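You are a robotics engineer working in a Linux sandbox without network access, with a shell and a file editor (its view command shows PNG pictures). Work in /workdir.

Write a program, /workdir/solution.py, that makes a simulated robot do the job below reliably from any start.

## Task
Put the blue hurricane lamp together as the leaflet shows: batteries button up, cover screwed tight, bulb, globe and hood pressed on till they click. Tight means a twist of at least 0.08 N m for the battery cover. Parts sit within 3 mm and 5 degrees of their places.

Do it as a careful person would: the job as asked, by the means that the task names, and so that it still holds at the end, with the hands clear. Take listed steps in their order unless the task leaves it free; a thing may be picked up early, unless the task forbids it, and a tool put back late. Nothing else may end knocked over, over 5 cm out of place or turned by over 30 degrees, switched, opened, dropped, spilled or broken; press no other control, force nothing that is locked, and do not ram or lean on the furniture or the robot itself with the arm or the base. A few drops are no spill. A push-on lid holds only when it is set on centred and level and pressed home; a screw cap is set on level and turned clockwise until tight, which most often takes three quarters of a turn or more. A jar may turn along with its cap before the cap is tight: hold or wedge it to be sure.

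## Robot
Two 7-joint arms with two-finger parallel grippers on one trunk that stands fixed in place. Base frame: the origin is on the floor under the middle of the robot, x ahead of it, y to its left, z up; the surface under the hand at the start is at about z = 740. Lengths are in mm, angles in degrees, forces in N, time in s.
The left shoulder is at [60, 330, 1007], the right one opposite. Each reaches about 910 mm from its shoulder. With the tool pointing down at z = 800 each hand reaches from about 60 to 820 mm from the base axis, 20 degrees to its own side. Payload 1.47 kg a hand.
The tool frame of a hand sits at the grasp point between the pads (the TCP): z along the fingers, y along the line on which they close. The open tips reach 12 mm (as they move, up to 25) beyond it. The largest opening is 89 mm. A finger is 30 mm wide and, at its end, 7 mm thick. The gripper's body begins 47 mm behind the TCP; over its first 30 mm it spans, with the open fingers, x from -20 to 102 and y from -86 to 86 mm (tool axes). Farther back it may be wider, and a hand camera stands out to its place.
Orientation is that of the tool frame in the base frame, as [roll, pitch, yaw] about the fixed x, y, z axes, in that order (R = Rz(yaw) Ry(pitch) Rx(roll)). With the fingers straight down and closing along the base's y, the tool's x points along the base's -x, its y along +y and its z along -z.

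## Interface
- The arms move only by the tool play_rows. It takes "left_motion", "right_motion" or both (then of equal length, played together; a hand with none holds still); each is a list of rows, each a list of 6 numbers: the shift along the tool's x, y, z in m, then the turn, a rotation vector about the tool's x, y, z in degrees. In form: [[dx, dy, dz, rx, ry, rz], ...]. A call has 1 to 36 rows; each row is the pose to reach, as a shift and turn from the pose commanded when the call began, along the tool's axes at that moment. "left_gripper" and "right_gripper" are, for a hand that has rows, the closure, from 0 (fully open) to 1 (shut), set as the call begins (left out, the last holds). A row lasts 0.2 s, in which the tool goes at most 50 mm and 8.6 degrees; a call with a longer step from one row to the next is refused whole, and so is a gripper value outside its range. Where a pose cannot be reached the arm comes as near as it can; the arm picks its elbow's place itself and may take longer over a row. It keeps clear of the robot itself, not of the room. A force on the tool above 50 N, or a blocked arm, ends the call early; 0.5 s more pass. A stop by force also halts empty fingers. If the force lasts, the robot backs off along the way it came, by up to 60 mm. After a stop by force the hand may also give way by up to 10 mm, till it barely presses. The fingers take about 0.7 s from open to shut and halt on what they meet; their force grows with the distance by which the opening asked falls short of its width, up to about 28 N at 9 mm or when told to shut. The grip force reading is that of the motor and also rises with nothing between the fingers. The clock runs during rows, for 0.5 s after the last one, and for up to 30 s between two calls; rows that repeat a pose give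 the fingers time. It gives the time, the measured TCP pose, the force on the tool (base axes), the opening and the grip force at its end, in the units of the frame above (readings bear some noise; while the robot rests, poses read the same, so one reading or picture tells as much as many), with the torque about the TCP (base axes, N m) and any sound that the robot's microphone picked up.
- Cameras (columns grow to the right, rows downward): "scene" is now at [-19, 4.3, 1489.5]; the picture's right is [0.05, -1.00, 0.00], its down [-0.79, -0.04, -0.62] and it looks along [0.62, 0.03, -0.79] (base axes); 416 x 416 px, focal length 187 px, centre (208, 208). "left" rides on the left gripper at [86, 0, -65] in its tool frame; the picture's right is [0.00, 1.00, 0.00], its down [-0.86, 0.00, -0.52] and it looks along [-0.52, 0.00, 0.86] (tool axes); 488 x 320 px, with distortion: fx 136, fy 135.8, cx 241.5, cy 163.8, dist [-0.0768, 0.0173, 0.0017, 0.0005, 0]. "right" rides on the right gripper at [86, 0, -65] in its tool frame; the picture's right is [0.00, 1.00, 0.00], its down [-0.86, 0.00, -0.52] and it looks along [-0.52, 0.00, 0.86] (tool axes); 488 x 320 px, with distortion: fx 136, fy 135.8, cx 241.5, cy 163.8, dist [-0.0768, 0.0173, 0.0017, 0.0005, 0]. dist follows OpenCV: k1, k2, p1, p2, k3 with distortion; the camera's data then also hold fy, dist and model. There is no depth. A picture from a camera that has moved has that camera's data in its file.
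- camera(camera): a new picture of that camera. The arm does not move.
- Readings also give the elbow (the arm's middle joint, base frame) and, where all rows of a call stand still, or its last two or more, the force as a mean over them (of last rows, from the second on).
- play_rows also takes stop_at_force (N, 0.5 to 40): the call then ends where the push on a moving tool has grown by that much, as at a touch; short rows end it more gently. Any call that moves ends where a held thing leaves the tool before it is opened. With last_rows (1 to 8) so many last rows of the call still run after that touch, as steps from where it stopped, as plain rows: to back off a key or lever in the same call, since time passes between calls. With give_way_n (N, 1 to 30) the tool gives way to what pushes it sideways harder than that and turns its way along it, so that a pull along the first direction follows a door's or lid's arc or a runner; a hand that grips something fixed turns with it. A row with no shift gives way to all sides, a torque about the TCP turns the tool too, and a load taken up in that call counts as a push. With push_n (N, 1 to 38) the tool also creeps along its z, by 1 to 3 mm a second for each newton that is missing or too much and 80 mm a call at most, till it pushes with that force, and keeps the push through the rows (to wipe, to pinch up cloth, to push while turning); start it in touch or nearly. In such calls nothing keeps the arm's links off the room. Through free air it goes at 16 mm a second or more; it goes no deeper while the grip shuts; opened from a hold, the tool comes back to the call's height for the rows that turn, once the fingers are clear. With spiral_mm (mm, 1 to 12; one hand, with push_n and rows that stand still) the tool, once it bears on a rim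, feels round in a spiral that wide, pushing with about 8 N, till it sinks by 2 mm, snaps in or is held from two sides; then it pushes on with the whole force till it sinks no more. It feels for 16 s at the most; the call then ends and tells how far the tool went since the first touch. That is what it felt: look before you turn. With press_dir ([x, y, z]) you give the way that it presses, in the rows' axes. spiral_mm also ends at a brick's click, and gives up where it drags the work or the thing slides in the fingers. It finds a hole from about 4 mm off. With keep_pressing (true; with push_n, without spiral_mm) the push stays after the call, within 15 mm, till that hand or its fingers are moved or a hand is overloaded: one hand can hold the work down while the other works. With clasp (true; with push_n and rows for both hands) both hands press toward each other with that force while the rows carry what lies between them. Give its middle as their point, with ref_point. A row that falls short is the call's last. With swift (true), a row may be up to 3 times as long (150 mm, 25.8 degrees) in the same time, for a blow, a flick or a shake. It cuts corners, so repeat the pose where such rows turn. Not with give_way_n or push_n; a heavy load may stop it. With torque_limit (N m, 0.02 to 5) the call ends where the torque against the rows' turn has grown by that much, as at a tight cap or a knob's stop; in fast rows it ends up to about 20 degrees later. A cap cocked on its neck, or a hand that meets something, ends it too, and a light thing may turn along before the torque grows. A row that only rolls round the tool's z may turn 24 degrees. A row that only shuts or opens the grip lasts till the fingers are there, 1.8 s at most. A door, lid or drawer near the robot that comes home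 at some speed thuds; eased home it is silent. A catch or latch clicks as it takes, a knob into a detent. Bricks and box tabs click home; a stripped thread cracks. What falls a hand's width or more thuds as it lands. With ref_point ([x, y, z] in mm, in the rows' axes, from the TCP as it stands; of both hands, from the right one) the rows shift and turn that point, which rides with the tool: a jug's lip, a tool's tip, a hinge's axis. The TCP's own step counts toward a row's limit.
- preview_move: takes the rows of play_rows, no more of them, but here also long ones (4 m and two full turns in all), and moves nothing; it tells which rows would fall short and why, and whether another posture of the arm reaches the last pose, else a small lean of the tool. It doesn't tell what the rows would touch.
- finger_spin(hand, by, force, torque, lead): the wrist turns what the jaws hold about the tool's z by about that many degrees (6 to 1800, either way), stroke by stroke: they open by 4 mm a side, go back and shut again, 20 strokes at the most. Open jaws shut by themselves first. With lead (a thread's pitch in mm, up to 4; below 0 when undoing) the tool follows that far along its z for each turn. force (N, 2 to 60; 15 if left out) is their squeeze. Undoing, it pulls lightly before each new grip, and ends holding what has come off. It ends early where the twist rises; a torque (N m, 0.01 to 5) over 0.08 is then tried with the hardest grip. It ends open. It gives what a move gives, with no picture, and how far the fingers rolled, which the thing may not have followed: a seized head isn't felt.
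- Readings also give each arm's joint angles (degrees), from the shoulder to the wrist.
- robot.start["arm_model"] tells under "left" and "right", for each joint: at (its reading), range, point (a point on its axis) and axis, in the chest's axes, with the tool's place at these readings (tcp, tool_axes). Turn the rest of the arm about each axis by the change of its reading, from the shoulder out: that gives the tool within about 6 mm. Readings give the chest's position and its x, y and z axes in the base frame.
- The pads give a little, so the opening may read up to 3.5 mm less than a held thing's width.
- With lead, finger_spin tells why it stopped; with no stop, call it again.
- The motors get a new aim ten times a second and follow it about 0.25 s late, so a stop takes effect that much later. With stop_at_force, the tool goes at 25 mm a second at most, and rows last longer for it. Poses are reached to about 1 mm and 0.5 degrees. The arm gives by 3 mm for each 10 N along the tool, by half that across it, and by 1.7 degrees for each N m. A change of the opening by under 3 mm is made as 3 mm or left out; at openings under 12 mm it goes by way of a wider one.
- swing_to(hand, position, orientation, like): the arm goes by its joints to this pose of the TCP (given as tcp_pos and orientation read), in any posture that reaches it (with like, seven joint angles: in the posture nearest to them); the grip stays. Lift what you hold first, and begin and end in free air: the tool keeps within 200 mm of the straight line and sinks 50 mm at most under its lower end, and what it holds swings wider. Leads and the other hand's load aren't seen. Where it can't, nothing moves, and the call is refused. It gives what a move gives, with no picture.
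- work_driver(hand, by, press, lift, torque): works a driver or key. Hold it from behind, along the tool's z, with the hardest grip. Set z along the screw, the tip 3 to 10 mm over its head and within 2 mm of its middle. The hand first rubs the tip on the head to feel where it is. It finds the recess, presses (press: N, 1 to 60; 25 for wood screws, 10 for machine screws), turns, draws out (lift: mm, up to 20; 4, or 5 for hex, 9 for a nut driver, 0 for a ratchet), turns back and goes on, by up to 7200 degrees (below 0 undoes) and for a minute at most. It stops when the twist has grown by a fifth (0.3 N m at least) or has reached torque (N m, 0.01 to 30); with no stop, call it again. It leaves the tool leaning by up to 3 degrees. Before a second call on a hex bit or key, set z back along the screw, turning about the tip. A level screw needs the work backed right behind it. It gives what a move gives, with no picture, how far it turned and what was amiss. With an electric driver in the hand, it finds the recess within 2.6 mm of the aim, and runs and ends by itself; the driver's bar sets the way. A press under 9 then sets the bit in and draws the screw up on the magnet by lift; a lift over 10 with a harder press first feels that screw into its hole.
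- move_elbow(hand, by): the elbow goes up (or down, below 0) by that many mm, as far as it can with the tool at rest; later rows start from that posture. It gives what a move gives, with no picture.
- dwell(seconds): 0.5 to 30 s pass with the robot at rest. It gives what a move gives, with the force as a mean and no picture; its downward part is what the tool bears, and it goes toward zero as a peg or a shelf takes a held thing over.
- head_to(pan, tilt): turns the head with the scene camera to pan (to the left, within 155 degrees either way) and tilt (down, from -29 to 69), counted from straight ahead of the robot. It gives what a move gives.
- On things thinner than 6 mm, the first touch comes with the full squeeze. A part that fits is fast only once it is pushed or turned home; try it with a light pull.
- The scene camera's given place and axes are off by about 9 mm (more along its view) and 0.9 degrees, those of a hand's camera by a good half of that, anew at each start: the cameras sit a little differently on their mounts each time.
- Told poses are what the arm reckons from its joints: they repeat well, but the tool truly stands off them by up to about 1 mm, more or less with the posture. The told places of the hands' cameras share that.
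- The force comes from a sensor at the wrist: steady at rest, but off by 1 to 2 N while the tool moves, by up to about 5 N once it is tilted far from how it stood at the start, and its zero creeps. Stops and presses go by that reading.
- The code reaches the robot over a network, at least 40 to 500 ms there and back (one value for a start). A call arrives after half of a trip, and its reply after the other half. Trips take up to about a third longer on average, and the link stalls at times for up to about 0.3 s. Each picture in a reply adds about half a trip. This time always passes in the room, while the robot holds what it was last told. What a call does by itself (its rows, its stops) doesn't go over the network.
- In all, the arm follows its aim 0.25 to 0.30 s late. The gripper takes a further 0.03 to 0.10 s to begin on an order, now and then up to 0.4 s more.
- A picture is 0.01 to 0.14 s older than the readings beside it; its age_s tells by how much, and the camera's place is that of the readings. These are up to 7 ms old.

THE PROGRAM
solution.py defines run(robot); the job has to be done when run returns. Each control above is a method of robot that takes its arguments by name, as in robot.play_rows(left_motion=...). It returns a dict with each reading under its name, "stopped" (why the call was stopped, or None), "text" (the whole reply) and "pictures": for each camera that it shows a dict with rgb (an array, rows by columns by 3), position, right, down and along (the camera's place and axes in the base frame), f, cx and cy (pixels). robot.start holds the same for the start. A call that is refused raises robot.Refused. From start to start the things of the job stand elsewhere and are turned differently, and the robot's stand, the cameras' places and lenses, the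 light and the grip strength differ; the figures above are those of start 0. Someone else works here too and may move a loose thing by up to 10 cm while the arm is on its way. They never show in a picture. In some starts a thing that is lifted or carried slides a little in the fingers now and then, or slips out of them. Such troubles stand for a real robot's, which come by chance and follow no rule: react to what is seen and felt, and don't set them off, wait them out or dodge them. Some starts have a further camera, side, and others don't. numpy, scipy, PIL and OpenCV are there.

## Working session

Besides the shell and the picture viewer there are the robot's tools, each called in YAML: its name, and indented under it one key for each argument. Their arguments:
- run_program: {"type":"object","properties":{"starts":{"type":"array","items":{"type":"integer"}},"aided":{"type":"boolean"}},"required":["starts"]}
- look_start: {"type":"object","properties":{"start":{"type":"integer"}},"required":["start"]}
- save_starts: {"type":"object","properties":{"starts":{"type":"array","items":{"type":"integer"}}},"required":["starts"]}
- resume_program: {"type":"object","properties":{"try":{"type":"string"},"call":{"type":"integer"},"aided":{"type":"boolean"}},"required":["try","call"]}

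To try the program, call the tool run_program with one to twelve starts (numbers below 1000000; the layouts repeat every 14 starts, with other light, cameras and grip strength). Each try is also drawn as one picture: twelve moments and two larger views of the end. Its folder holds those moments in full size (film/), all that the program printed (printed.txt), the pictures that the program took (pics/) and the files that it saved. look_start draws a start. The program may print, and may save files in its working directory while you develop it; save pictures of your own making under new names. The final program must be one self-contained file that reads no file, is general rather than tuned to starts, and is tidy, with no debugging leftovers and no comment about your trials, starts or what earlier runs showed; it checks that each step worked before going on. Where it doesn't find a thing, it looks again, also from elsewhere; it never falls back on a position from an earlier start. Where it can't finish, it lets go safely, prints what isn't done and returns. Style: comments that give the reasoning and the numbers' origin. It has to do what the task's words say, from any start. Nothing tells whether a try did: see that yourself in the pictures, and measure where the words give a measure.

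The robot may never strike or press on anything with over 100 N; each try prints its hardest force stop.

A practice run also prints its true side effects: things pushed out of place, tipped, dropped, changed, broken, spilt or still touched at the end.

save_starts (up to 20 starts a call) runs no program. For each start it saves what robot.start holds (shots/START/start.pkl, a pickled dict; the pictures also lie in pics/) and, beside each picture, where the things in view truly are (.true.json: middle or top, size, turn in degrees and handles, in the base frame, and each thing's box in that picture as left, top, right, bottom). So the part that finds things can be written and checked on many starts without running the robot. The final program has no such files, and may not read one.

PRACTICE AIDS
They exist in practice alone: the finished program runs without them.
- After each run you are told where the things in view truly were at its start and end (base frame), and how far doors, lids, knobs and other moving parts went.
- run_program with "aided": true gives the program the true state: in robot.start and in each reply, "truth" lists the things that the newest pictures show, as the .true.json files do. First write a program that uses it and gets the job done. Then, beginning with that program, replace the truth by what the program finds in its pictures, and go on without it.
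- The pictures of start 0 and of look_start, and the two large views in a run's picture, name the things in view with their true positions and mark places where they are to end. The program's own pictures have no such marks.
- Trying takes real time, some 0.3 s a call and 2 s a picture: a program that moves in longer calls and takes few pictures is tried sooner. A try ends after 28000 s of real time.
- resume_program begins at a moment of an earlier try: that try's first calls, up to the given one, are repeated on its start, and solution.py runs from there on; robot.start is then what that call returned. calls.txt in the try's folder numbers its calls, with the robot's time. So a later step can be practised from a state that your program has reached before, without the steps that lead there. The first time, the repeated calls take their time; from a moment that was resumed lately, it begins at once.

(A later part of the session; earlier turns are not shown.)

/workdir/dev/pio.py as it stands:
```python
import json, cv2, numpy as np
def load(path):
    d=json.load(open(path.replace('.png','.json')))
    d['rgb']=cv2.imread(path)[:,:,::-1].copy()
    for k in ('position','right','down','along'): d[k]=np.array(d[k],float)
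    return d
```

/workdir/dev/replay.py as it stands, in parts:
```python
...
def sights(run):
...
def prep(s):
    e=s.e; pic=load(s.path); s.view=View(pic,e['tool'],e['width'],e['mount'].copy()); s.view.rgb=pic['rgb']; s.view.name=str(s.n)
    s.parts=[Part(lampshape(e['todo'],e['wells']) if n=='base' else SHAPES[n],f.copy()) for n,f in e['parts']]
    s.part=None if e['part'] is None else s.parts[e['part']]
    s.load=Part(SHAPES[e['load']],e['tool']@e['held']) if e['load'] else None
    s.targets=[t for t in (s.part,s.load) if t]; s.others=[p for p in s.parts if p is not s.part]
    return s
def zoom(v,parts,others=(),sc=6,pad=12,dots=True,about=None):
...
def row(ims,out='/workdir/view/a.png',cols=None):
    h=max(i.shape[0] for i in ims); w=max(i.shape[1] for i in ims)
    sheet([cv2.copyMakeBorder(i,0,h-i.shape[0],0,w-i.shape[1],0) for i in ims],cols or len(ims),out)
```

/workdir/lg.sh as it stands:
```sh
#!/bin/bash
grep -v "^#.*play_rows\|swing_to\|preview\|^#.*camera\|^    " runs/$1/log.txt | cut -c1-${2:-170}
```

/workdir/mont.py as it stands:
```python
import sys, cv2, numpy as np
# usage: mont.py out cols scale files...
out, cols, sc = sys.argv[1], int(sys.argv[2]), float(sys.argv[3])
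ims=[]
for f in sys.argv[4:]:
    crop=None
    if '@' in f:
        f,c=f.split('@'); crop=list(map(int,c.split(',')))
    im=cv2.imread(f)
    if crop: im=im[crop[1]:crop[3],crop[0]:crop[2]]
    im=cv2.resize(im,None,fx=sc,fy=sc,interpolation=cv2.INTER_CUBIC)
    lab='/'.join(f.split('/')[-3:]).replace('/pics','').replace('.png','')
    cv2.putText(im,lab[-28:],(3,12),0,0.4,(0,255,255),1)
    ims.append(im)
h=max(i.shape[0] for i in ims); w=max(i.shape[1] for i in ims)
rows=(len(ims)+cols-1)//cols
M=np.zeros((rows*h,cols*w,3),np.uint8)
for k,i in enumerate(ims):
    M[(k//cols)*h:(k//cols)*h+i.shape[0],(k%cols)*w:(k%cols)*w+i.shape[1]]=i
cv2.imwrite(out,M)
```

```bash
cd /workdir; ./lg.sh 032_start104 230 | sed -n '1,12p;26,41p'; grep -n -B12 -A3 "neither" runs/032_start104/log.txt | cut -c1-260
```

```text
SURVEY 11s cpu [array([  3.3,   6.2, -19.9,   0.1,  -0.4,  -0.2]), array([ 0.1,  3.6, -0.9, -0.1, -0.5, -0.3])]
CHOOSE battery left grip 0 cost 0.1+0.0 pick [504.5 263.5 804.5] tw -6 put [531.9  51.1 811.5] tw -6 0.2s
  sight battery moved [-0. -2.  0.] -0.1 agree 0.74 err [-1.3 -0.5 -0.2] at [502, 263, 770] y163 tilt 0/0 mount [  3.3   6.  -19.5]
  held battery moved [ 0.4 -0.1 -0.5] [ 0.3  0.2 -0. ] agree 0.80 err [-1.2 -0.3 -0. ] at [502, 263, 810] y163 tilt 0/0 TRUEHELD [-2.6 -0.5 34.2]
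  sight base moved [0.5 0.4 0. ] -0.2 agree 0.80 err [-0.3 -0.  -0. ] at [512, 67, 760] y-127 tilt 0/0 mount [  3.3   6.  -19.5]
  held battery moved [ 0.4 -0.1 -0.1] [ 0.2  0.1 -0. ] agree 0.72 err [-0.7  0.3 -0.5] at [530, 53, 870] y142 tilt 0/0 TRUEHELD [-2.6 -0.1 33.6]
  sight base moved [0.1 0.2 0. ] -1.3 agree 0.76 err [-0.2  0.2  0. ] at [512, 67, 760] y-127 tilt 0/0 mount [  3.3   6.  -19.5]
  held battery moved [0.1 0.3 0.3] [-0.5  0.1  0. ] agree 0.77 err [-0.6  0.  -0.9] at [530, 54, 822] y142 tilt 0/0 TRUEHELD [-2.8 -0.2 33.6]
FASTEN battery gap 0.2 -> 0.2 True
CHOOSE battery left grip 1 cost 0.3+0.0 pick [631.2  73.1 804.5] tw -6 put [487.7  57.6 811.5] tw 54 0.1s
  sight battery moved [-0.9 -1.   0. ] 0.4 agree 0.74 err [-0.2 -0.8 -0.2] at [634, 71, 770] y42 tilt 0/0 mount [  3.3   5.8 -19.2]
  held battery moved [-0.3 -0.1 -0.3] [ 0.3  0.2 -0. ] agree 0.79 err [-0.6  0.5 -1.1] at [634, 70, 811] y42 tilt 0/0 TRUEHELD [ 4.3  0.2 33.3]
CHOOSE cover right grip 1 cost 0.0+0.2 pick [ 572.6 -114.9  816.6] tw 7 put [511.8  67.3 846.6] tw -2 0.1s
  sight cover moved [1.2 0.4 0. ] 0.8 agree 0.82 err [ 1.8 -0.5  0. ] at [572, -114, 773] y25 tilt 0/0 mount [0.1 2.4 1.1]
  held cover moved [-0.7  0.1 -0.5] [-0.1 -0.3 -0. ] agree 0.87 err [ 0.8  0.5 -0.2] at [572, -115, 813] y25 tilt 0/0 TRUEHELD [-1.4  0.2 42.9]
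  sight base moved [0.4 0.  0. ] -0.7 agree 0.80 err [0.2 0.4 0. ] at [512, 67, 760] y-127 tilt 0/0 mount [0.1 2.4 1.1]
  held cover moved [0.7 0.3 2.1] [-0.2  0.5  0. ] agree 0.83 err [ 0.6  0.3 -0.6] at [512, 67, 872] y33 tilt 1/1 TRUEHELD [-0.8  0.1 44.7]
  sight base moved [0.1 0.3 0. ] 0.2 agree 0.82 err [0.3 0.7 0. ] at [512, 67, 760] y-127 tilt 0/0 mount [0.1 2.4 1.1]
  held cover moved [ 0.6  0.  -0.1] [ 0.2  0.9 -0. ] agree 0.83 err [ 1.4  0.8 -0.8] at [511, 67, 826] y32 tilt 1/1 TRUEHELD [-1.7  0.1 44.3]
#122 300.5 r finger_spin [1080, 30, 0.15, 4] at [508.2  71.3 848.9] F [-0.7 -0.5  1.2] w 48.3 j [31 34 13 91 -9 58 20] el 1223 ['fingers rolled: 710.0', 'strokes: 7', 'stopped: the twist at the wrist rose to the torque asked for']
FASTEN cover gap 7.4 -> 0.8 True
PRINT Setback: neither hand can take the bulb as it lies.
SURVEY 7s cpu [array([  3.3,   5.7, -19. ,   0.1,  -0.4,  -0.2]), array([ 0.1,  2.4,  1.1, -0.1, -0.5, -0.3])]
CHOOSE bulb left grip 31 cost 0.8+1.8 pick [819.  339.7 769.2] tw 9 put [398.9 -35.1 772.5] tw -73 1.3s
  sight bulb moved [-2.7 -2.8  0. ] -3.3 agree 0.72 err [ 0.1 -0.3  0.2] at [821, 338, 751] y-9 tilt 88/88 mount [  3.3   5.7 -18.6]
  held bulb moved [0.5 0.1 0.5] [ 0.1 -0.  -0. ] agree 0.70 err [-0.4  0.3 -0.6] at [821, 338, 791] y-19 tilt 86/88 TRUEHELD [-4.9  0.9 17.3]
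  held bulb moved [-0.1  0.1 -0.1] [ 0.4  0.  -0.3] agree 0.68 err [0.  0.7 0.6] at [465, -69, 828] y-124 tilt 87/88 TRUEHELD [-5.2  0.4 18. ]
CHOOSE bulb right grip 1 cost 0.6+1.1 pick [480.7 -78.6 771.6] tw -48 put [505.6  51.3 867. ] tw 59 0.1s
156-  held cover moved [ 0.6  0.  -0.1] [ 0.2  0.9 -0. ] agree 0.83 err [ 1.4  0.8 -0.8] at [511, 67, 826] y32 tilt 1/1 TRUEHELD [-1.7  0.1 44.3]
157-#117 234.2 r play_rows [2] at [512.8  68.3 866.1] F [-0.2  0.5 -0.4] w 31.6 j [ 27  33  18  90 -12  60  10] el 1225 
158-#118 235.5 r play_rows [2] at [512.8  68.4 866. ] F [-0.2  0.4 -0.4] w 31.6 j [ 27  33  18  90 -12  60  10] el 1225 
159-#119 237.9 r play_rows [15, 4] at [513.4  67.4 855.5] F [-0.9 -2.4  0. ] w 31.6 j [ 27  34  18  90 -12  59  10] el 1222 ["stopped in row 7 (right hand): the force on the tool changed by as much as was asked; the commanded pose now lies on the row's line, a
160-#120 239.5 r play_rows [10, 4] at [513.4  67.4 855.5] F [-0.4 -1.   0.2] w 31.6 j [ 27  34  18  90 -12  59  10] el 1222 ["stopped in row 3 (right hand): the force on the tool changed by as much as was asked; the commanded pose now lies on the row's line, a
161-#121 240.8 r play_rows [2] at [513.5  67.5 855.5] F [-1.1 -2.6  0.8] w 31.6 j [ 27  34  18  90 -12  59  10] el 1222 
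162-#122 300.5 r finger_spin [1080, 30, 0.15, 4] at [508.2  71.3 848.9] F [-0.7 -0.5  1.2] w 48.3 j [31 34 13 91 -9 58 20] el 1223 ['fingers rolled: 710.0', 'strokes: 7', 'stopped: the twist at the wrist rose to the torque asked for']
163-FASTEN cover gap 7.4 -> 0.8 True
164-#123 301.8 r play_rows [2] at [508.2  71.3 849. ] F [-0.6 -0.4  1.2] w 48.3 j [31 34 13 91 -9 58 20] el 1223 
165-#124 302.9 r play_rows [1, 0.45945945945945943] at [508.2  71.3 849. ] F [-0.6 -0.4  1.3] w 48.3 j [31 34 13 91 -9 58 20] el 1223 
166-#125 307.5 r play_rows [18] at [ 381.5 -329.8 1090.6] F [-0.2  0.   0.4] w 48.3 j [  9 -30  -6 124  -3  86 -87] el 1286 
167-#126 308.8 r swing_to [] at [ 380.  -330.  1089.6] F [-0.1 -0.4  0.6] w 48.3 j [  3 -30  -2 125  -1  86 -89] el 1286 
168:PRINT Setback: neither hand can take the bulb as it lies.
169-#127 311.4 l play_rows [4] at [ 380.3  480.1 1090.5] F [0.1 0.  0.1] w 47.5 j [ -22  -24   -2  120   -1   84 -114] el 1296 
170-#128 312.5 l swing_to [] at [ 380.3  480.1 1090.5] F [0.  0.1 0.1] w 47.5 j [ -22  -24   -2  120   -1   84 -114] el 1296 
171-#129 314.0 l play_rows [1, 0.0] at [ 380.3  480.1 1090.5] F [0.  0.2 0.2] w 88.8 j [ -22  -24   -2  120   -1   84 -114] el 1296 
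```

```bash
cd /workdir; ls runs/032_start101 | head -80 | tr '\n' ' '; echo; sed -n '200,236p' runs/032_start101/log.txt | cut -c1-330; ls runs/032_start104 | grep -v fit_ | tr '\n' ' '; grep -A8 SURVEY runs/032_start104/log.txt | cut -c1-100
```

```text
calls.txt film film.png fit_035.jpg fit_040.jpg fit_043.jpg fit_046.jpg fit_058.jpg fit_063.jpg fit_066.jpg fit_069.jpg fit_081.jpg fit_086.jpg fit_089.jpg fit_092.jpg fit_104.jpg fit_109.jpg fit_112.jpg fit_115.jpg fit_129.jpg fit_134.jpg fit_137.jpg fit_151.jpg fit_156.jpg fit_159.jpg fit_162.jpg fit_182.jpg fit_185.jpg fit_205.jpg fit_208.jpg fit_254.jpg fit_259.jpg fit_262.jpg fit_265.jpg fit_285.jpg fit_290.jpg fit_293.jpg fit_306.jpg fit_311.jpg fit_314.jpg fit_317.jpg fit_335.jpg fit_340.jpg fit_343.jpg fit_346.jpg log.txt map_031.png map_250.png pics printed.txt sights.pkl solution.py state_002.pkl state_054.pkl state_077.pkl state_100.pkl state_125.pkl state_146.pkl state_221.pkl state_281.pkl state_302.pkl state_331.pkl survey_031.pkl survey_250.pkl 
#153 346.5 l play_rows [15, 5] at [500.8  34.8 771.1] F [0.  0.  0.2] w 40.0 j [ 6 46 20 89 17 71 45] el 1174 
#154 347.7 l play_rows [1, 1.0] at [500.8  34.8 771.2] F [-0.1  0.  -0.1] w 22.9 j [ 6 46 20 89 17 71 45] el 1174 
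#155 349.1 l play_rows [3] at [500.1  35.  811.3] F [-0.2 -0.2 -0.2] w 22.9 j [ 6 42 20 89 18 75 47] el 1192 
#156 349.1 l camera [] at [500.1  35.  811.3] F [-0.2 -0.2 -0.2] w 22.9 j [ 6 42 20 89 18 75 47] el 1192 
  held bulb moved [0. 0. 0.] [0. 0. 0.] agree 0.34 err [ 0.6  1.4 -1. ] at [485, 25, 792] y132 tilt 87/88 TRUEHELD [-2.2  0.9 26.4]
  preview left 8 every row is in reach
#158 354.7 l play_rows [20] at [467.4 433.3 938.8] F [ 0.5 -0.5  0.4] w 22.9 j [ 12   0  -3 131 -52  73 130] el 1300 
#159 354.7 l camera [] at [467.4 433.3 938.8] F [ 0.5 -0.5  0.4] w 22.9 j [ 12   0  -3 131 -52  73 130] el 1300 
  sight base moved [ 0.4 -1.7  0. ] -0.0 agree 0.75 err [ 2.6 -1.1  0. ] at [465, 453, 760] y153 tilt 0/0 mount [ 1.4  4.3 -4.9]
  held bulb moved [ 0.3 -0.   0.2] [-0.  -0.3 -0. ] agree 0.51 err [0.2 0.5 1.5] at [466, 453, 920] y-99 tilt 2/0 TRUEHELD [-1.8 -0.3 27.2]
#160 356.4 l play_rows [2] at [468.4 432.6 938.6] F [ 0.5 -0.5  0.4] w 22.9 j [ 12   0  -3 131 -52  73 130] el 1300 
#161 359.3 l play_rows [10, 5] at [469.4 431.7 889.6] F [ 0.5 -0.3  0.6] w 22.9 j [ 12   6  -3 132 -54  68 135] el 1293 
#162 359.3 l camera [] at [469.4 431.7 889.6] F [ 0.5 -0.3  0.6] w 22.9 j [ 12   6  -3 132 -54  68 135] el 1293 
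  sight base moved [-1.1 -0.1  0. ] 0.1 agree 0.79 err [ 1.5 -1.3  0. ] at [465, 453, 760] y153 tilt 0/0 mount [ 1.4  4.3 -4.9]
  held bulb moved [ 3.6 -0.   3.1] [0.  0.1 0. ] agree 0.51 err [-0.2  5.6  2. ] at [468, 451, 871] y-99 tilt 2/0 TRUEHELD [-1.9 -0.3 26.8]
#163 361.0 l play_rows [2] at [467.6 426.  886.1] F [ 0.4 -0.2  0.4] w 22.9 j [ 13   6  -3 132 -54  68 136] el 1292 
#164 362.2 l play_rows [2] at [467.7 426.1 886.2] F [ 0.4 -0.2  0.6] w 22.9 j [ 12   6  -3 132 -54  68 136] el 1292 
#165 363.9 l play_rows [17, 4] at [467.6 426.  880.7] F [ 0.6 -0.7  1. ] w 22.9 j [ 12   7  -3 133 -54  68 137] el 1291 ["stopped in row 5 (left hand): the force on the tool changed by as much as was asked; the commanded pose now lies on the row's line, as far along as the tool got"]
#166 365.3 l play_rows [14, 4] at [467.5 425.9 880.8] F [ 0.3 -0.6  0.9] w 22.9 j [ 12   7  -3 133 -54  68 137] el 1291 ["stopped in row 3 (left hand): the force on the tool changed by as much as was asked; the commanded pose now lies on the row's line, as far along as the tool got"]
#167 382.7 l play_rows [12, 24, 5] at [466.5 431.4 878. ] F [-2.4 -0.2 11. ] w 22.3 j [ 12   9  -3 131 -53  69 138] el 1289 ['the left tool went since the first touch: [-1.0, 5.8, -2.7]']
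#168 383.9 l play_rows [2] at [466.6 431.4 878. ] F [-2.  -0.3 11.1] w 22.3 j [ 12   9  -3 131 -53  69 138] el 1289 
#169 384.9 l play_rows [1] at [466.4 431.5 879.8] F [ 0.6 -0.1  0.4] w 22.3 j [ 12   8  -3 131 -52  69 137] el 1290 
#170 386.1 l play_rows [2] at [466.4 431.3 880.1] F [ 0.4 -0.4  0.4] w 22.3 j [ 12   8  -3 131 -52  69 137] el 1290 
#171 389.3 l play_rows [12, 24] at [467.3 430.9 877.8] F [-4.4  0.4 24.1] w 22.3 j [ 12   9  -3 131 -53  69 138] el 1288 
#172 390.5 l play_rows [2] at [467.3 430.9 877.8] F [-4.4  0.2 24. ] w 22.3 j [ 12   9  -3 131 -53  69 138] el 1288 
#173 391.5 l play_rows [1] at [465.7 432.1 881.7] F [ 0.4 -0.4  0.3] w 22.3 j [ 12   8  -3 131 -52  69 137] el 1290 
#174 392.7 l play_rows [2] at [465.9 431.9 881.8] F [ 0.5 -0.6  0.5] w 22.3 j [ 12   8  -3 131 -52  69 137] el 1290 
#175 393.8 l play_rows [1] at [466.1 432.  885.2] F [ 0.3 -0.5  0.5] w 22.3 j [ 12   7  -3 131 -52  69 136] el 1291 
#176 395.0 l play_rows [2] at [466.1 432.  885.1] F [ 0.5 -0.3  0.5] w 22.3 j [ 12   7  -3 131 -52  69 136] el 1291 
#177 396.0 l play_rows [1] at [466.1 430.8 888.2] F [ 0.4 -0.4  0.4] w 22.3 j [ 12   7  -3 131 -52  70 136] el 1291 
#178 397.2 l play_rows [2] at [466.  430.9 887.9] F [ 0.4 -0.5  0.4] w 22.3 j [ 12   7  -3 131 -52  70 136] el 1291 
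#179 398.2 l play_rows [1] at [466.1 431.1 890.5] F [ 0.4 -0.3  0.5] w 22.3 j [ 12   7  -3 131 -52  70 136] el 1292 
#180 399.4 l play_rows [2] at [466.1 431.1 890.5] F [ 0.4 -0.4  0.6] w 22.3 j [ 12   7  -3 131 -52  70 136] el 1292 
FASTEN bulb gap 14.9 -> 24.5 False
PRINT The bulb has not gone home; lining it up again.
#181 401.2 l play_rows [5] at [468.3 427.2 938.2] F [ 0.4 -0.4  0.5] w 22.3 j [ 13   1  -2 130 -51  74 130] el 1299 
#182 401.2 l camera [] at [468.3 427.2 938.2] F [ 0.4 -0.4  0.5] w 22.3 j [ 13   1  -2 130 -51  74 130] el 1299 
calls.txt film film.png log.txt map_031.png map_161.png map_246.png pics printed.txt sights.pkl solution.py state_002.pkl state_054.pkl state_078.pkl state_101.pkl state_126.pkl state_132.pkl state_182.pkl state_207.pkl state_217.pkl state_267.pkl state_294.pkl survey_031.pkl survey_161.pkl survey_246.pkl SURVEY 11s cpu [array([  3.3,   6.2, -19.9,   0.1,  -0.4,  -0.2]), array([ 0.1,  3.6, -0.9, -0.1, -0
    base [511.2  66.6 760. ] tilt 0 head 122
    cover [ 572.6 -114.9  773. ] tilt 0 head 94
    hood [778.4 -90.6 763.5] tilt 0 head 173
    battery [634.7  71.1 769.8] tilt 0 head -163
    battery [711.5 260.4 769.8] tilt 0 head -143
    battery [500.7 264.5 769.7] tilt 0 head -45
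    globe [729.4 134.5 769. ] tilt 90 head -49
    bulb [822.8 340.6 751.2] tilt 88 head 98
--
SURVEY 7s cpu [array([  3.3,   5.7, -19. ,   0.1,  -0.4,  -0.2]), array([ 0.1,  2.4,  1.1, -0.1, -0.
    base [507.8  70.9 788. ] tilt 0 head 140
    hood [777.9 -89.9 763.5] tilt 0 head 167
    globe [729.  134.4 769. ] tilt 90 head -49
    bulb [822.3 340.3 751.2] tilt 88 head 98
  preview left 19 every row is in reach
CHOOSE bulb left grip 31 cost 0.8+1.8 pick [819.  339.7 769.2] tw 9 put [398.9 -35.1 772.5] tw -73 1
#163 388.9 l play_rows [1, 0.2567567567567567] at [ 379.8  479.8 1090. ] F [-0.3 -0.1  0. ] w 65.9 j
#164 394.0 l play_rows [21] at [819.8 338.7 842.3] F [ 0.5 -0.2  0.1] w 65.9 j [ 3 48 -4 79 -7 23 14
--
SURVEY 7s cpu [array([  3.3,   5.7, -18.6,   0.1,  -0.4,  -0.2]), array([ 0.1,  3. ,  0.8, -0.1, -0.
    base [507.8  70.9 807.3] tilt 0 head 131
    hood [777.8 -90.  763.5] tilt 0 head 165
    globe [801.5 114.  769. ] tilt 90 head -2
  preview left 16 every row is in reach
CHOOSE globe left grip 13 cost 0.9+2.6 pick [786.9 117.2 778.5] tw 19 put [452.  -64.9 782.5] tw 22 
#248 576.4 l play_rows [1, 0.1216216216216216] at [ 379.6  480.  1090.2] F [-0.3 -0.3  0.1] w 78.0 j
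#249 581.6 l play_rows [21] at [786.8 118.4 845.8] F [ 0.3 -0.1 -0.1] w 78.0 j [15 45  2 91 10  2  9
#250 581.6 l camera [] at [786.8 118.4 845.8] F [ 0.3 -0.1 -0.1] w 78.0 j [15 45  2 91 10  2  9] el 
```

```bash
cd /workdir/dev; cat > t22.py <<'E'
from replay import *
S=sights('032_start101'); ims=[]
for n in (156,159,162):
    s=prep(S[n]); ims.append(zoom(s.view,[s.load],s.parts,sc=7,pad=14))
row(ims)
E
python3 t22.py; cd ..; python3 mont.py view/b.png 2 1.5 runs/032_start104/map_031.png runs/032_start104/map_161.png
```

```text
(no output)
```

View /workdir/view/a.png

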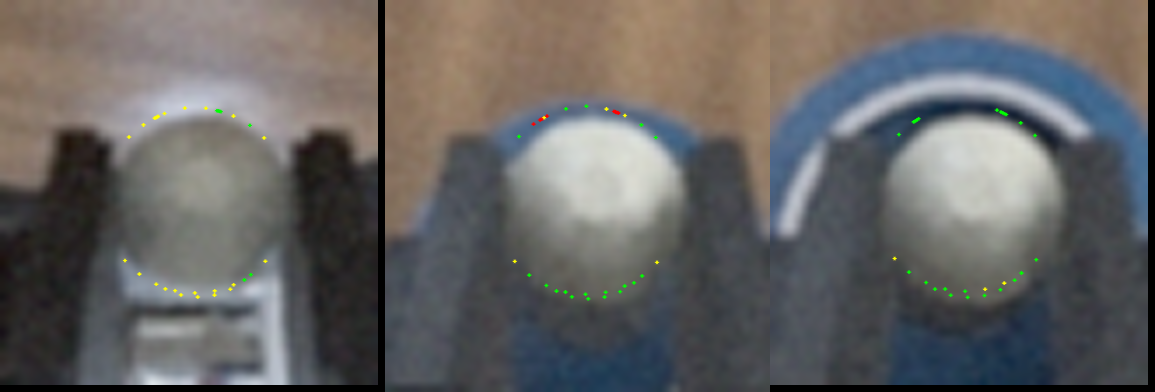

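View /workdir/view/b.png

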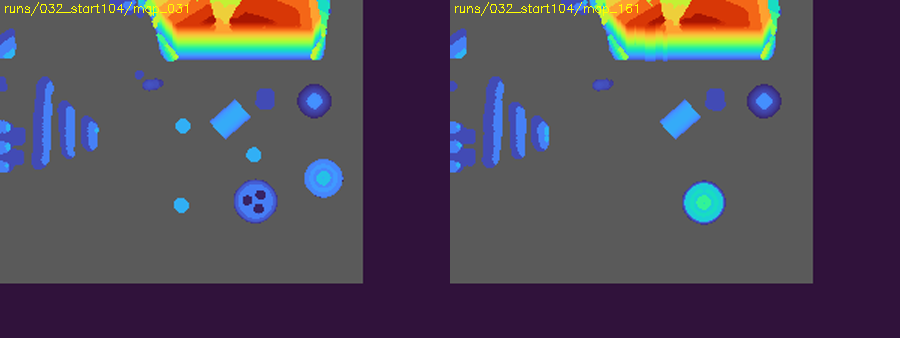

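```bash
cd /workdir/dev; cat t19.py; cat data.py; cat t12.py; cat t18.py
```

```text
# replays Job.sight offline and prints errors against the truth
from replay import *
for f in sorted(glob.glob('/workdir/src/p[456]*.py')): exec(compile(open(f).read(),f,'exec'),globals())
import replay
class FA:
    load=Arm.load
    def look(s): return s.v
def terr(e,p):
    c=[t for t in e['truth'] if p.shape.name in t['name'] and 'holder' not in t['name'] and (p.shape.name!='battery' or 'yellow' in t['name'])]
    m=carry(p.frame,[0,0,20]) if p.shape.name=='base' else p.middle
    return min((m-t['centre'] for t in c),key=np.linalg.norm) if c else m*np.nan
for r in sys.argv[2:]:
    h=None
    for n,s in sights(r).items():
        e=s.e
        if not e['load']: h=None; continue
        if sys.argv[1] not in (e['load'],'all'): continue
        prep(s); h=e['held'] if h is None else h
        a=FA(); a.v=s.view; a.tool=s.tool; a.mount=s.view.mount; a.grip=Grip(s.load.shape,h,0,0)
        j=Job.__new__(Job); j.lamp,*j.loose=s.parts; j.surveyed=False
        try: j.sight(a,s.part)
        except Setback as x: print(x)
        h=a.grip.held
        if s.part: print(r,n,e['load'],'rel',(terr(e,a.load)-terr(e,s.part)).round(1),'agree',round(agreement([s.view],a.load,s.parts),2))
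import glob, json, re, sys, time, numpy as np, cv2
sys.path.insert(0,'/workdir/dev')
from pio import load
ns={}
for f in sorted(glob.glob('/workdir/src/p[123]*.py')): exec(compile(open(f).read(),f,'exec'),globals())
np.set_printoptions(precision=2,suppress=True,linewidth=200)
CAM=pose([86,0,-65],spin(rotvec(np.array([[0,1,0],unit([-.856,0,-.517]),unit([-.517,0,.856])]).T)))
def mkview(path,mount,width=88.8):
    pic=load(path); axes=np.transpose([pic[k] for k in('right','down','along')])
    tool=pose(pic['position'],spin(rotvec(axes)))@inverse(CAM)
    v=View(pic,tool,width,mount); v.name=path.split('/')[-1][:-4]; v.rgb=pic['rgb']; return v
def survey(n):
    d=glob.glob(f'/workdir/runs/02[01]_start{n}')[0]; mounts=dict(left=np.zeros(6),right=np.zeros(6))
    fs=[f for f in sorted(glob.glob(d+'/pics/*.png')) if int(f.split('/')[-1][:3])>2]
    return [mkview(f,mounts[f.split('_')[-1][:-4]]) for f in fs],mounts
SH={'lamp base':BASE,'yellow battery':BATTERY,'battery cover':COVER,'lamp bulb':BULB,'lamp globe':GLOBE,'lamp hood':HOOD}
def truth(n):
    out={}
    for f in glob.glob(f'/workdir/shots/{n%14}/pics/*.true.json')+glob.glob(f'/workdir/shots/{n%14+14}/pics/*.true.json'):
        t=json.load(open(f)); t=t.get('things',t) if isinstance(t,dict) else t
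        for o in t:
            if o['name'] in SH: out[o['name'],round(o['centre'][0]/5),round(o['centre'][1]/5)]=o
    return list(out.values())
def draw(v,parts,sc=2,others=()):
    im=(255*(v.rgb/255.)**.75).astype(np.uint8)[:,:,::-1].copy(); im[np.isfinite(v.free)]=im[np.isfinite(v.free)]*np.array([.8,1,.8])+[0,20,0]
    im=cv2.resize(im,None,fx=sc,fy=sc,interpolation=cv2.INTER_CUBIC)
    for p in parts:
        e=v.edges(p,[*parts,*others])
        for q in (e.pixels+.5)*sc-.5: im[int(np.clip(q[1]+.5,0,im.shape[0]-1)),int(np.clip(q[0]+.5,0,im.shape[1]-1))]=(0,0,255)
    cv2.putText(im,v.name,(3,12),0,.4,(0,255,255)); return im
def sheet(ims,cols,out='/workdir/view/a.png'):
    ims=list(ims)
    while len(ims)%cols: ims.append(ims[0]*0)
    cv2.imwrite(out,np.vstack([np.hstack(ims[i:i+cols]) for i in range(0,len(ims),cols)]))
from replay import *
import os
def camcalls(d):
    calls=[int(l.split()[0]) for l in open(d+'/calls.txt') if l.split()[-1]=='camera']
    pics=[f for f in sorted(glob.glob(d+'/pics/*.png'),key=lambda f:int(f.split('/')[-1].split('_')[0])) if not f.split('/')[-1].startswith('000')]
    return dict(zip(calls[len(calls)-len(pics):],pics))
def surveyviews(run,n,count=8,first=None):
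    d=glob.glob(f'/workdir/runs/{run}*')[0]; sv=pickle.load(open(d+f'/survey_{n:03d}.pkl','rb')); M=dict(zip(('left','right'),sv['mounts']))
    c=camcalls(d); ks=[k for k in c if k<=n][-count:]
    return [mkview(c[k],M[c[k].split('_')[-1][:-4]]) for k in ks[:first]],sv
if __name__=='__main__':
    views,sv=surveyviews('028_start5',242,24,8)
    known=[Part(SHAPES[n],f) for n,f in sv['parts']]
    print([(p.shape.name,p.middle) for p in known])
    for h in (16.4,): print(seeds(views,BATTERY,h,known,sv['table']))
    tried=guesses(views,BATTERY,known,sv['table'])
    for p in tried[:5]:
        fit(views,[p],known,reaches=(4,3,2)); print(p.middle,round(lean(p.axis)),round(bearing(p.axis)),agreement(views,p,known))
    p=tried[0]
    row([zoom(v,[p],known,sc=6,pad=10) for v in views if v.shows(p.middle,v.project(p.middle))],cols=4)
from replay import *
import os
for d in sorted(glob.glob('/workdir/runs/0[23]*')):
    if not os.path.exists(d+'/sights.pkl') or int(d.split('/')[-1][:3])<int(sys.argv[1]): continue
    first=None; out=[]
    for e in pickle.load(open(d+'/sights.pkl','rb')):
        if not e['load']: first=None; continue
        if not e.get('truth'): continue
        p=Part(SHAPES[e['load']],e['tool']@e['held'])
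        c=[t for t in e['truth'] if e['load'] in t['name'] and 'holder' not in t['name'] and (e['load']!='battery' or 'yellow' in t['name'])]
        if not c: continue
        t=min(c,key=lambda t:np.linalg.norm(np.array(t['centre'])-p.middle)); h=carry(inverse(e['tool']),t['centre'])
        if first is None: first=carry(e['held'],[0,0,p.shape.height/2]); h0=e['held']
        dd=h-first; dt=t['tilt']-lean((e['tool']@h0)[:3,2])
        if np.hypot(dd[0],dd[2])>2.5 or abs(dt)>3: out.append(f"{e['n']} {e['load']} tool {dd.round(1)} world {(e['tool'][:3,:3]@dd).round(1)} dtilt {dt:.0f}")
    print(d.split('/')[-1],*out,sep='\n    ')
```

```bash
cd /workdir/dev; R=$(ls ../runs | grep -E "^0(28|29|30|31|32)_" | tr '\n' ' '); echo $R; time python3 t19.py bulb $R
```

```text
028_start1 028_start2 028_start3 028_start4 028_start5 028_start6 029_start4 030_start10 030_start11 030_start12 030_start13 030_start7 030_start8 030_start9 031_start11 032_start100 032_start101 032_start102 032_start103 032_start104 032_start105 032_start106 032_start107 032_start108 032_start110 032_start111 032_start99
028_start2 224 bulb rel [-0.5 -1.3  2. ] agree 0.55
028_start2 227 bulb rel [-0.7  1.3  1.9] agree 0.61
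028_start3 163 bulb rel [-0.8  1.5 -0.4] agree 0.35
028_start3 166 bulb rel [-0.6  0.9 -0.4] agree 0.37
028_start4 244 bulb rel [-0.3  0.4  2.1] agree 0.58
028_start4 247 bulb rel [-1.4 -0.5  1.7] agree 0.58
028_start6 202 bulb rel [1.3 0.3 1.3] agree 0.46
028_start6 205 bulb rel [ 1.9 -0.7  1.4] agree 0.47Traceback (most recent call last):
  File "/workdir/dev/t19.py", line 14, in <module>
    for n,s in sights(r).items():
               ~~~~~~^^^
  File "/workdir/dev/replay.py", line 17, in sights
    for e in pickle.load(open(d+'/sights.pkl','rb')):
                         ~~~~^^^^^^^^^^^^^^^^^^^^^^
FileNotFoundError: [Errno 2] No such file or directory: '/workdir/runs/029_start4/sights.pkl'

real	0m3.304s
user	0m3.043s
sys	0m0.150s
```

```bash
cd /workdir/dev; R=$(ls ../runs | grep -E "^0(28|30|31|32)_" | tr '\n' ' '); python3 t19.py bulb $R | awk '{print}' | paste - - | cut -c1-170
```

```text
028_start2 224 bulb rel [-0.5 -1.3  2. ] agree 0.55	028_start2 227 bulb rel [-0.7  1.3  1.9] agree 0.61
028_start3 163 bulb rel [-0.8  1.5 -0.4] agree 0.35	028_start3 166 bulb rel [-0.6  0.9 -0.4] agree 0.37
028_start4 244 bulb rel [-0.3  0.4  2.1] agree 0.58	028_start4 247 bulb rel [-1.4 -0.5  1.7] agree 0.58
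028_start6 202 bulb rel [1.3 0.3 1.3] agree 0.46	028_start6 205 bulb rel [ 1.9 -0.7  1.4] agree 0.47
030_start10 177 bulb rel [ 1.6 -0.9  0.3] agree 0.33	030_start10 180 bulb rel [ 0.9 -0.7  0.3] agree 0.31
030_start12 139 bulb rel [ 1.3  0.5 -0.1] agree 0.35	030_start12 142 bulb rel [1.4 0.5 0.1] agree 0.34
030_start13 171 bulb rel [-2.4 -1.3 -0.9] agree 0.3	030_start13 174 bulb rel [-2.2 -0.6 -0.7] agree 0.27
030_start7 155 bulb rel [-0.   1.7 -0.3] agree 0.35	030_start7 158 bulb rel [ 0.9  1.  -0.6] agree 0.36
030_start8 200 bulb rel [ 0.7 -0.3  1.5] agree 0.64	030_start8 203 bulb rel [-0.1 -1.1  1.5] agree 0.6
030_start9 287 bulb rel [-1.8 -0.  -3.9] agree 0.25	030_start9 290 bulb rel [-1.1  0.7 -5.8] agree 0.26
031_start11 213 bulb rel [-2.   1.8 -0.2] agree 0.52	031_start11 216 bulb rel [ 0.6 -0.5 -0.7] agree 0.64
032_start100 176 bulb rel [-0.5 -0.3  2.2] agree 0.58	032_start100 179 bulb rel [-0.   0.4  1.7] agree 0.56
032_start101 159 bulb rel [-2.4  1.6  1.5] agree 0.51	032_start101 162 bulb rel [0.7 0.5 1. ] agree 0.65
032_start101 182 bulb rel [ 0.9  5.9 -1.2] agree 0.56	032_start101 185 bulb rel [ 0.7  6.  -2. ] agree 0.52
the base is no longer where it was	032_start101 205 bulb rel [-4.4 11.  -8.9] agree 0.18
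032_start101 262 bulb rel [-0.8  0.4  0.8] agree 0.37	032_start101 265 bulb rel [-0.5  0.3  1.4] agree 0.39
032_start102 179 bulb rel [-0.2 -1.3  0.6] agree 0.61	032_start102 182 bulb rel [-1.  -1.2  0.5] agree 0.55
032_start103 138 bulb rel [ 1.2  0.6 -2.9] agree 0.31	032_start103 141 bulb rel [ 1.6  0.6 -2.3] agree 0.36
032_start104 194 bulb rel [ 0.4  0.2 -0.9] agree 0.61	032_start104 197 bulb rel [ 0.3 -0.8 -1.1] agree 0.6
032_start105 150 bulb rel [ 0.6 -0.9  0.2] agree 0.39	032_start105 153 bulb rel [ 0.4 -0.6 -0.1] agree 0.42
032_start106 271 bulb rel [-1056.9  1236.4   909.5] agree 0.17	032_start106 274 bulb rel [-1054.3  1238.1   862.3] agree -0.0
032_start106 279 bulb rel [-1055.6  1235.8   909.3] agree 0.07	032_start106 282 bulb rel [-1054.6  1237.    862.1] agree -0.05
032_start106 287 bulb rel [-1055.5  1237.5   909.4] agree 0.03	032_start106 290 bulb rel [-1053.8  1237.1   862. ] agree -0.04
032_start106 350 bulb rel [-1058.   1237.5   910.6] agree 0.28	032_start106 353 bulb rel [-1054.   1236.8   864.9] agree 0.06
032_start106 359 bulb rel [nan nan nan] agree 0.12	032_start106 362 bulb rel [-1054.4  1236.3   864.1] agree 0.08
032_start106 367 bulb rel [-1055.8  1237.2   909.6] agree 0.24	032_start106 370 bulb rel [-1054.3  1237.4   863.2] agree 0.14
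032_start107 185 bulb rel [1.1 0.6 0.4] agree 0.26	032_start107 188 bulb rel [ 1.6 -0.4  0. ] agree 0.28
032_start108 176 bulb rel [ 1.3 -0.3 -0.1] agree 0.35	032_start108 179 bulb rel [ 2.   0.  -2.6] agree 0.37
032_start110 137 bulb rel [ 0.3 -0.7 -0.9] agree 0.35	032_start110 140 bulb rel [ 0.1 -0.3 -0.1] agree 0.36
032_start111 201 bulb rel [-0.2 -2.1 -0.3] agree 0.3	032_start111 204 bulb rel [-0.6 -2.6 -0.9] agree 0.32
032_start99 159 bulb rel [-0.3  0.4  1.9] agree 0.27	032_start99 162 bulb rel [1.2 0.7 0.9] agree 0.31
```

```bash
cd /workdir/dev; cat > t22.py <<'E'
from replay import *
ims=[]
for r,ns in (('032_start111',(201,204)),('030_start13',(171,174)),('030_start9',(287,290)),('032_start99',(159,162))):
    S=sights(r)
    for n in ns:
        s=prep(S[n]); ims.append(zoom(s.view,[s.load],s.parts,sc=5,pad=14))
row(ims,cols=4)
E
python3 t22.py
```

```text
(no output)
```

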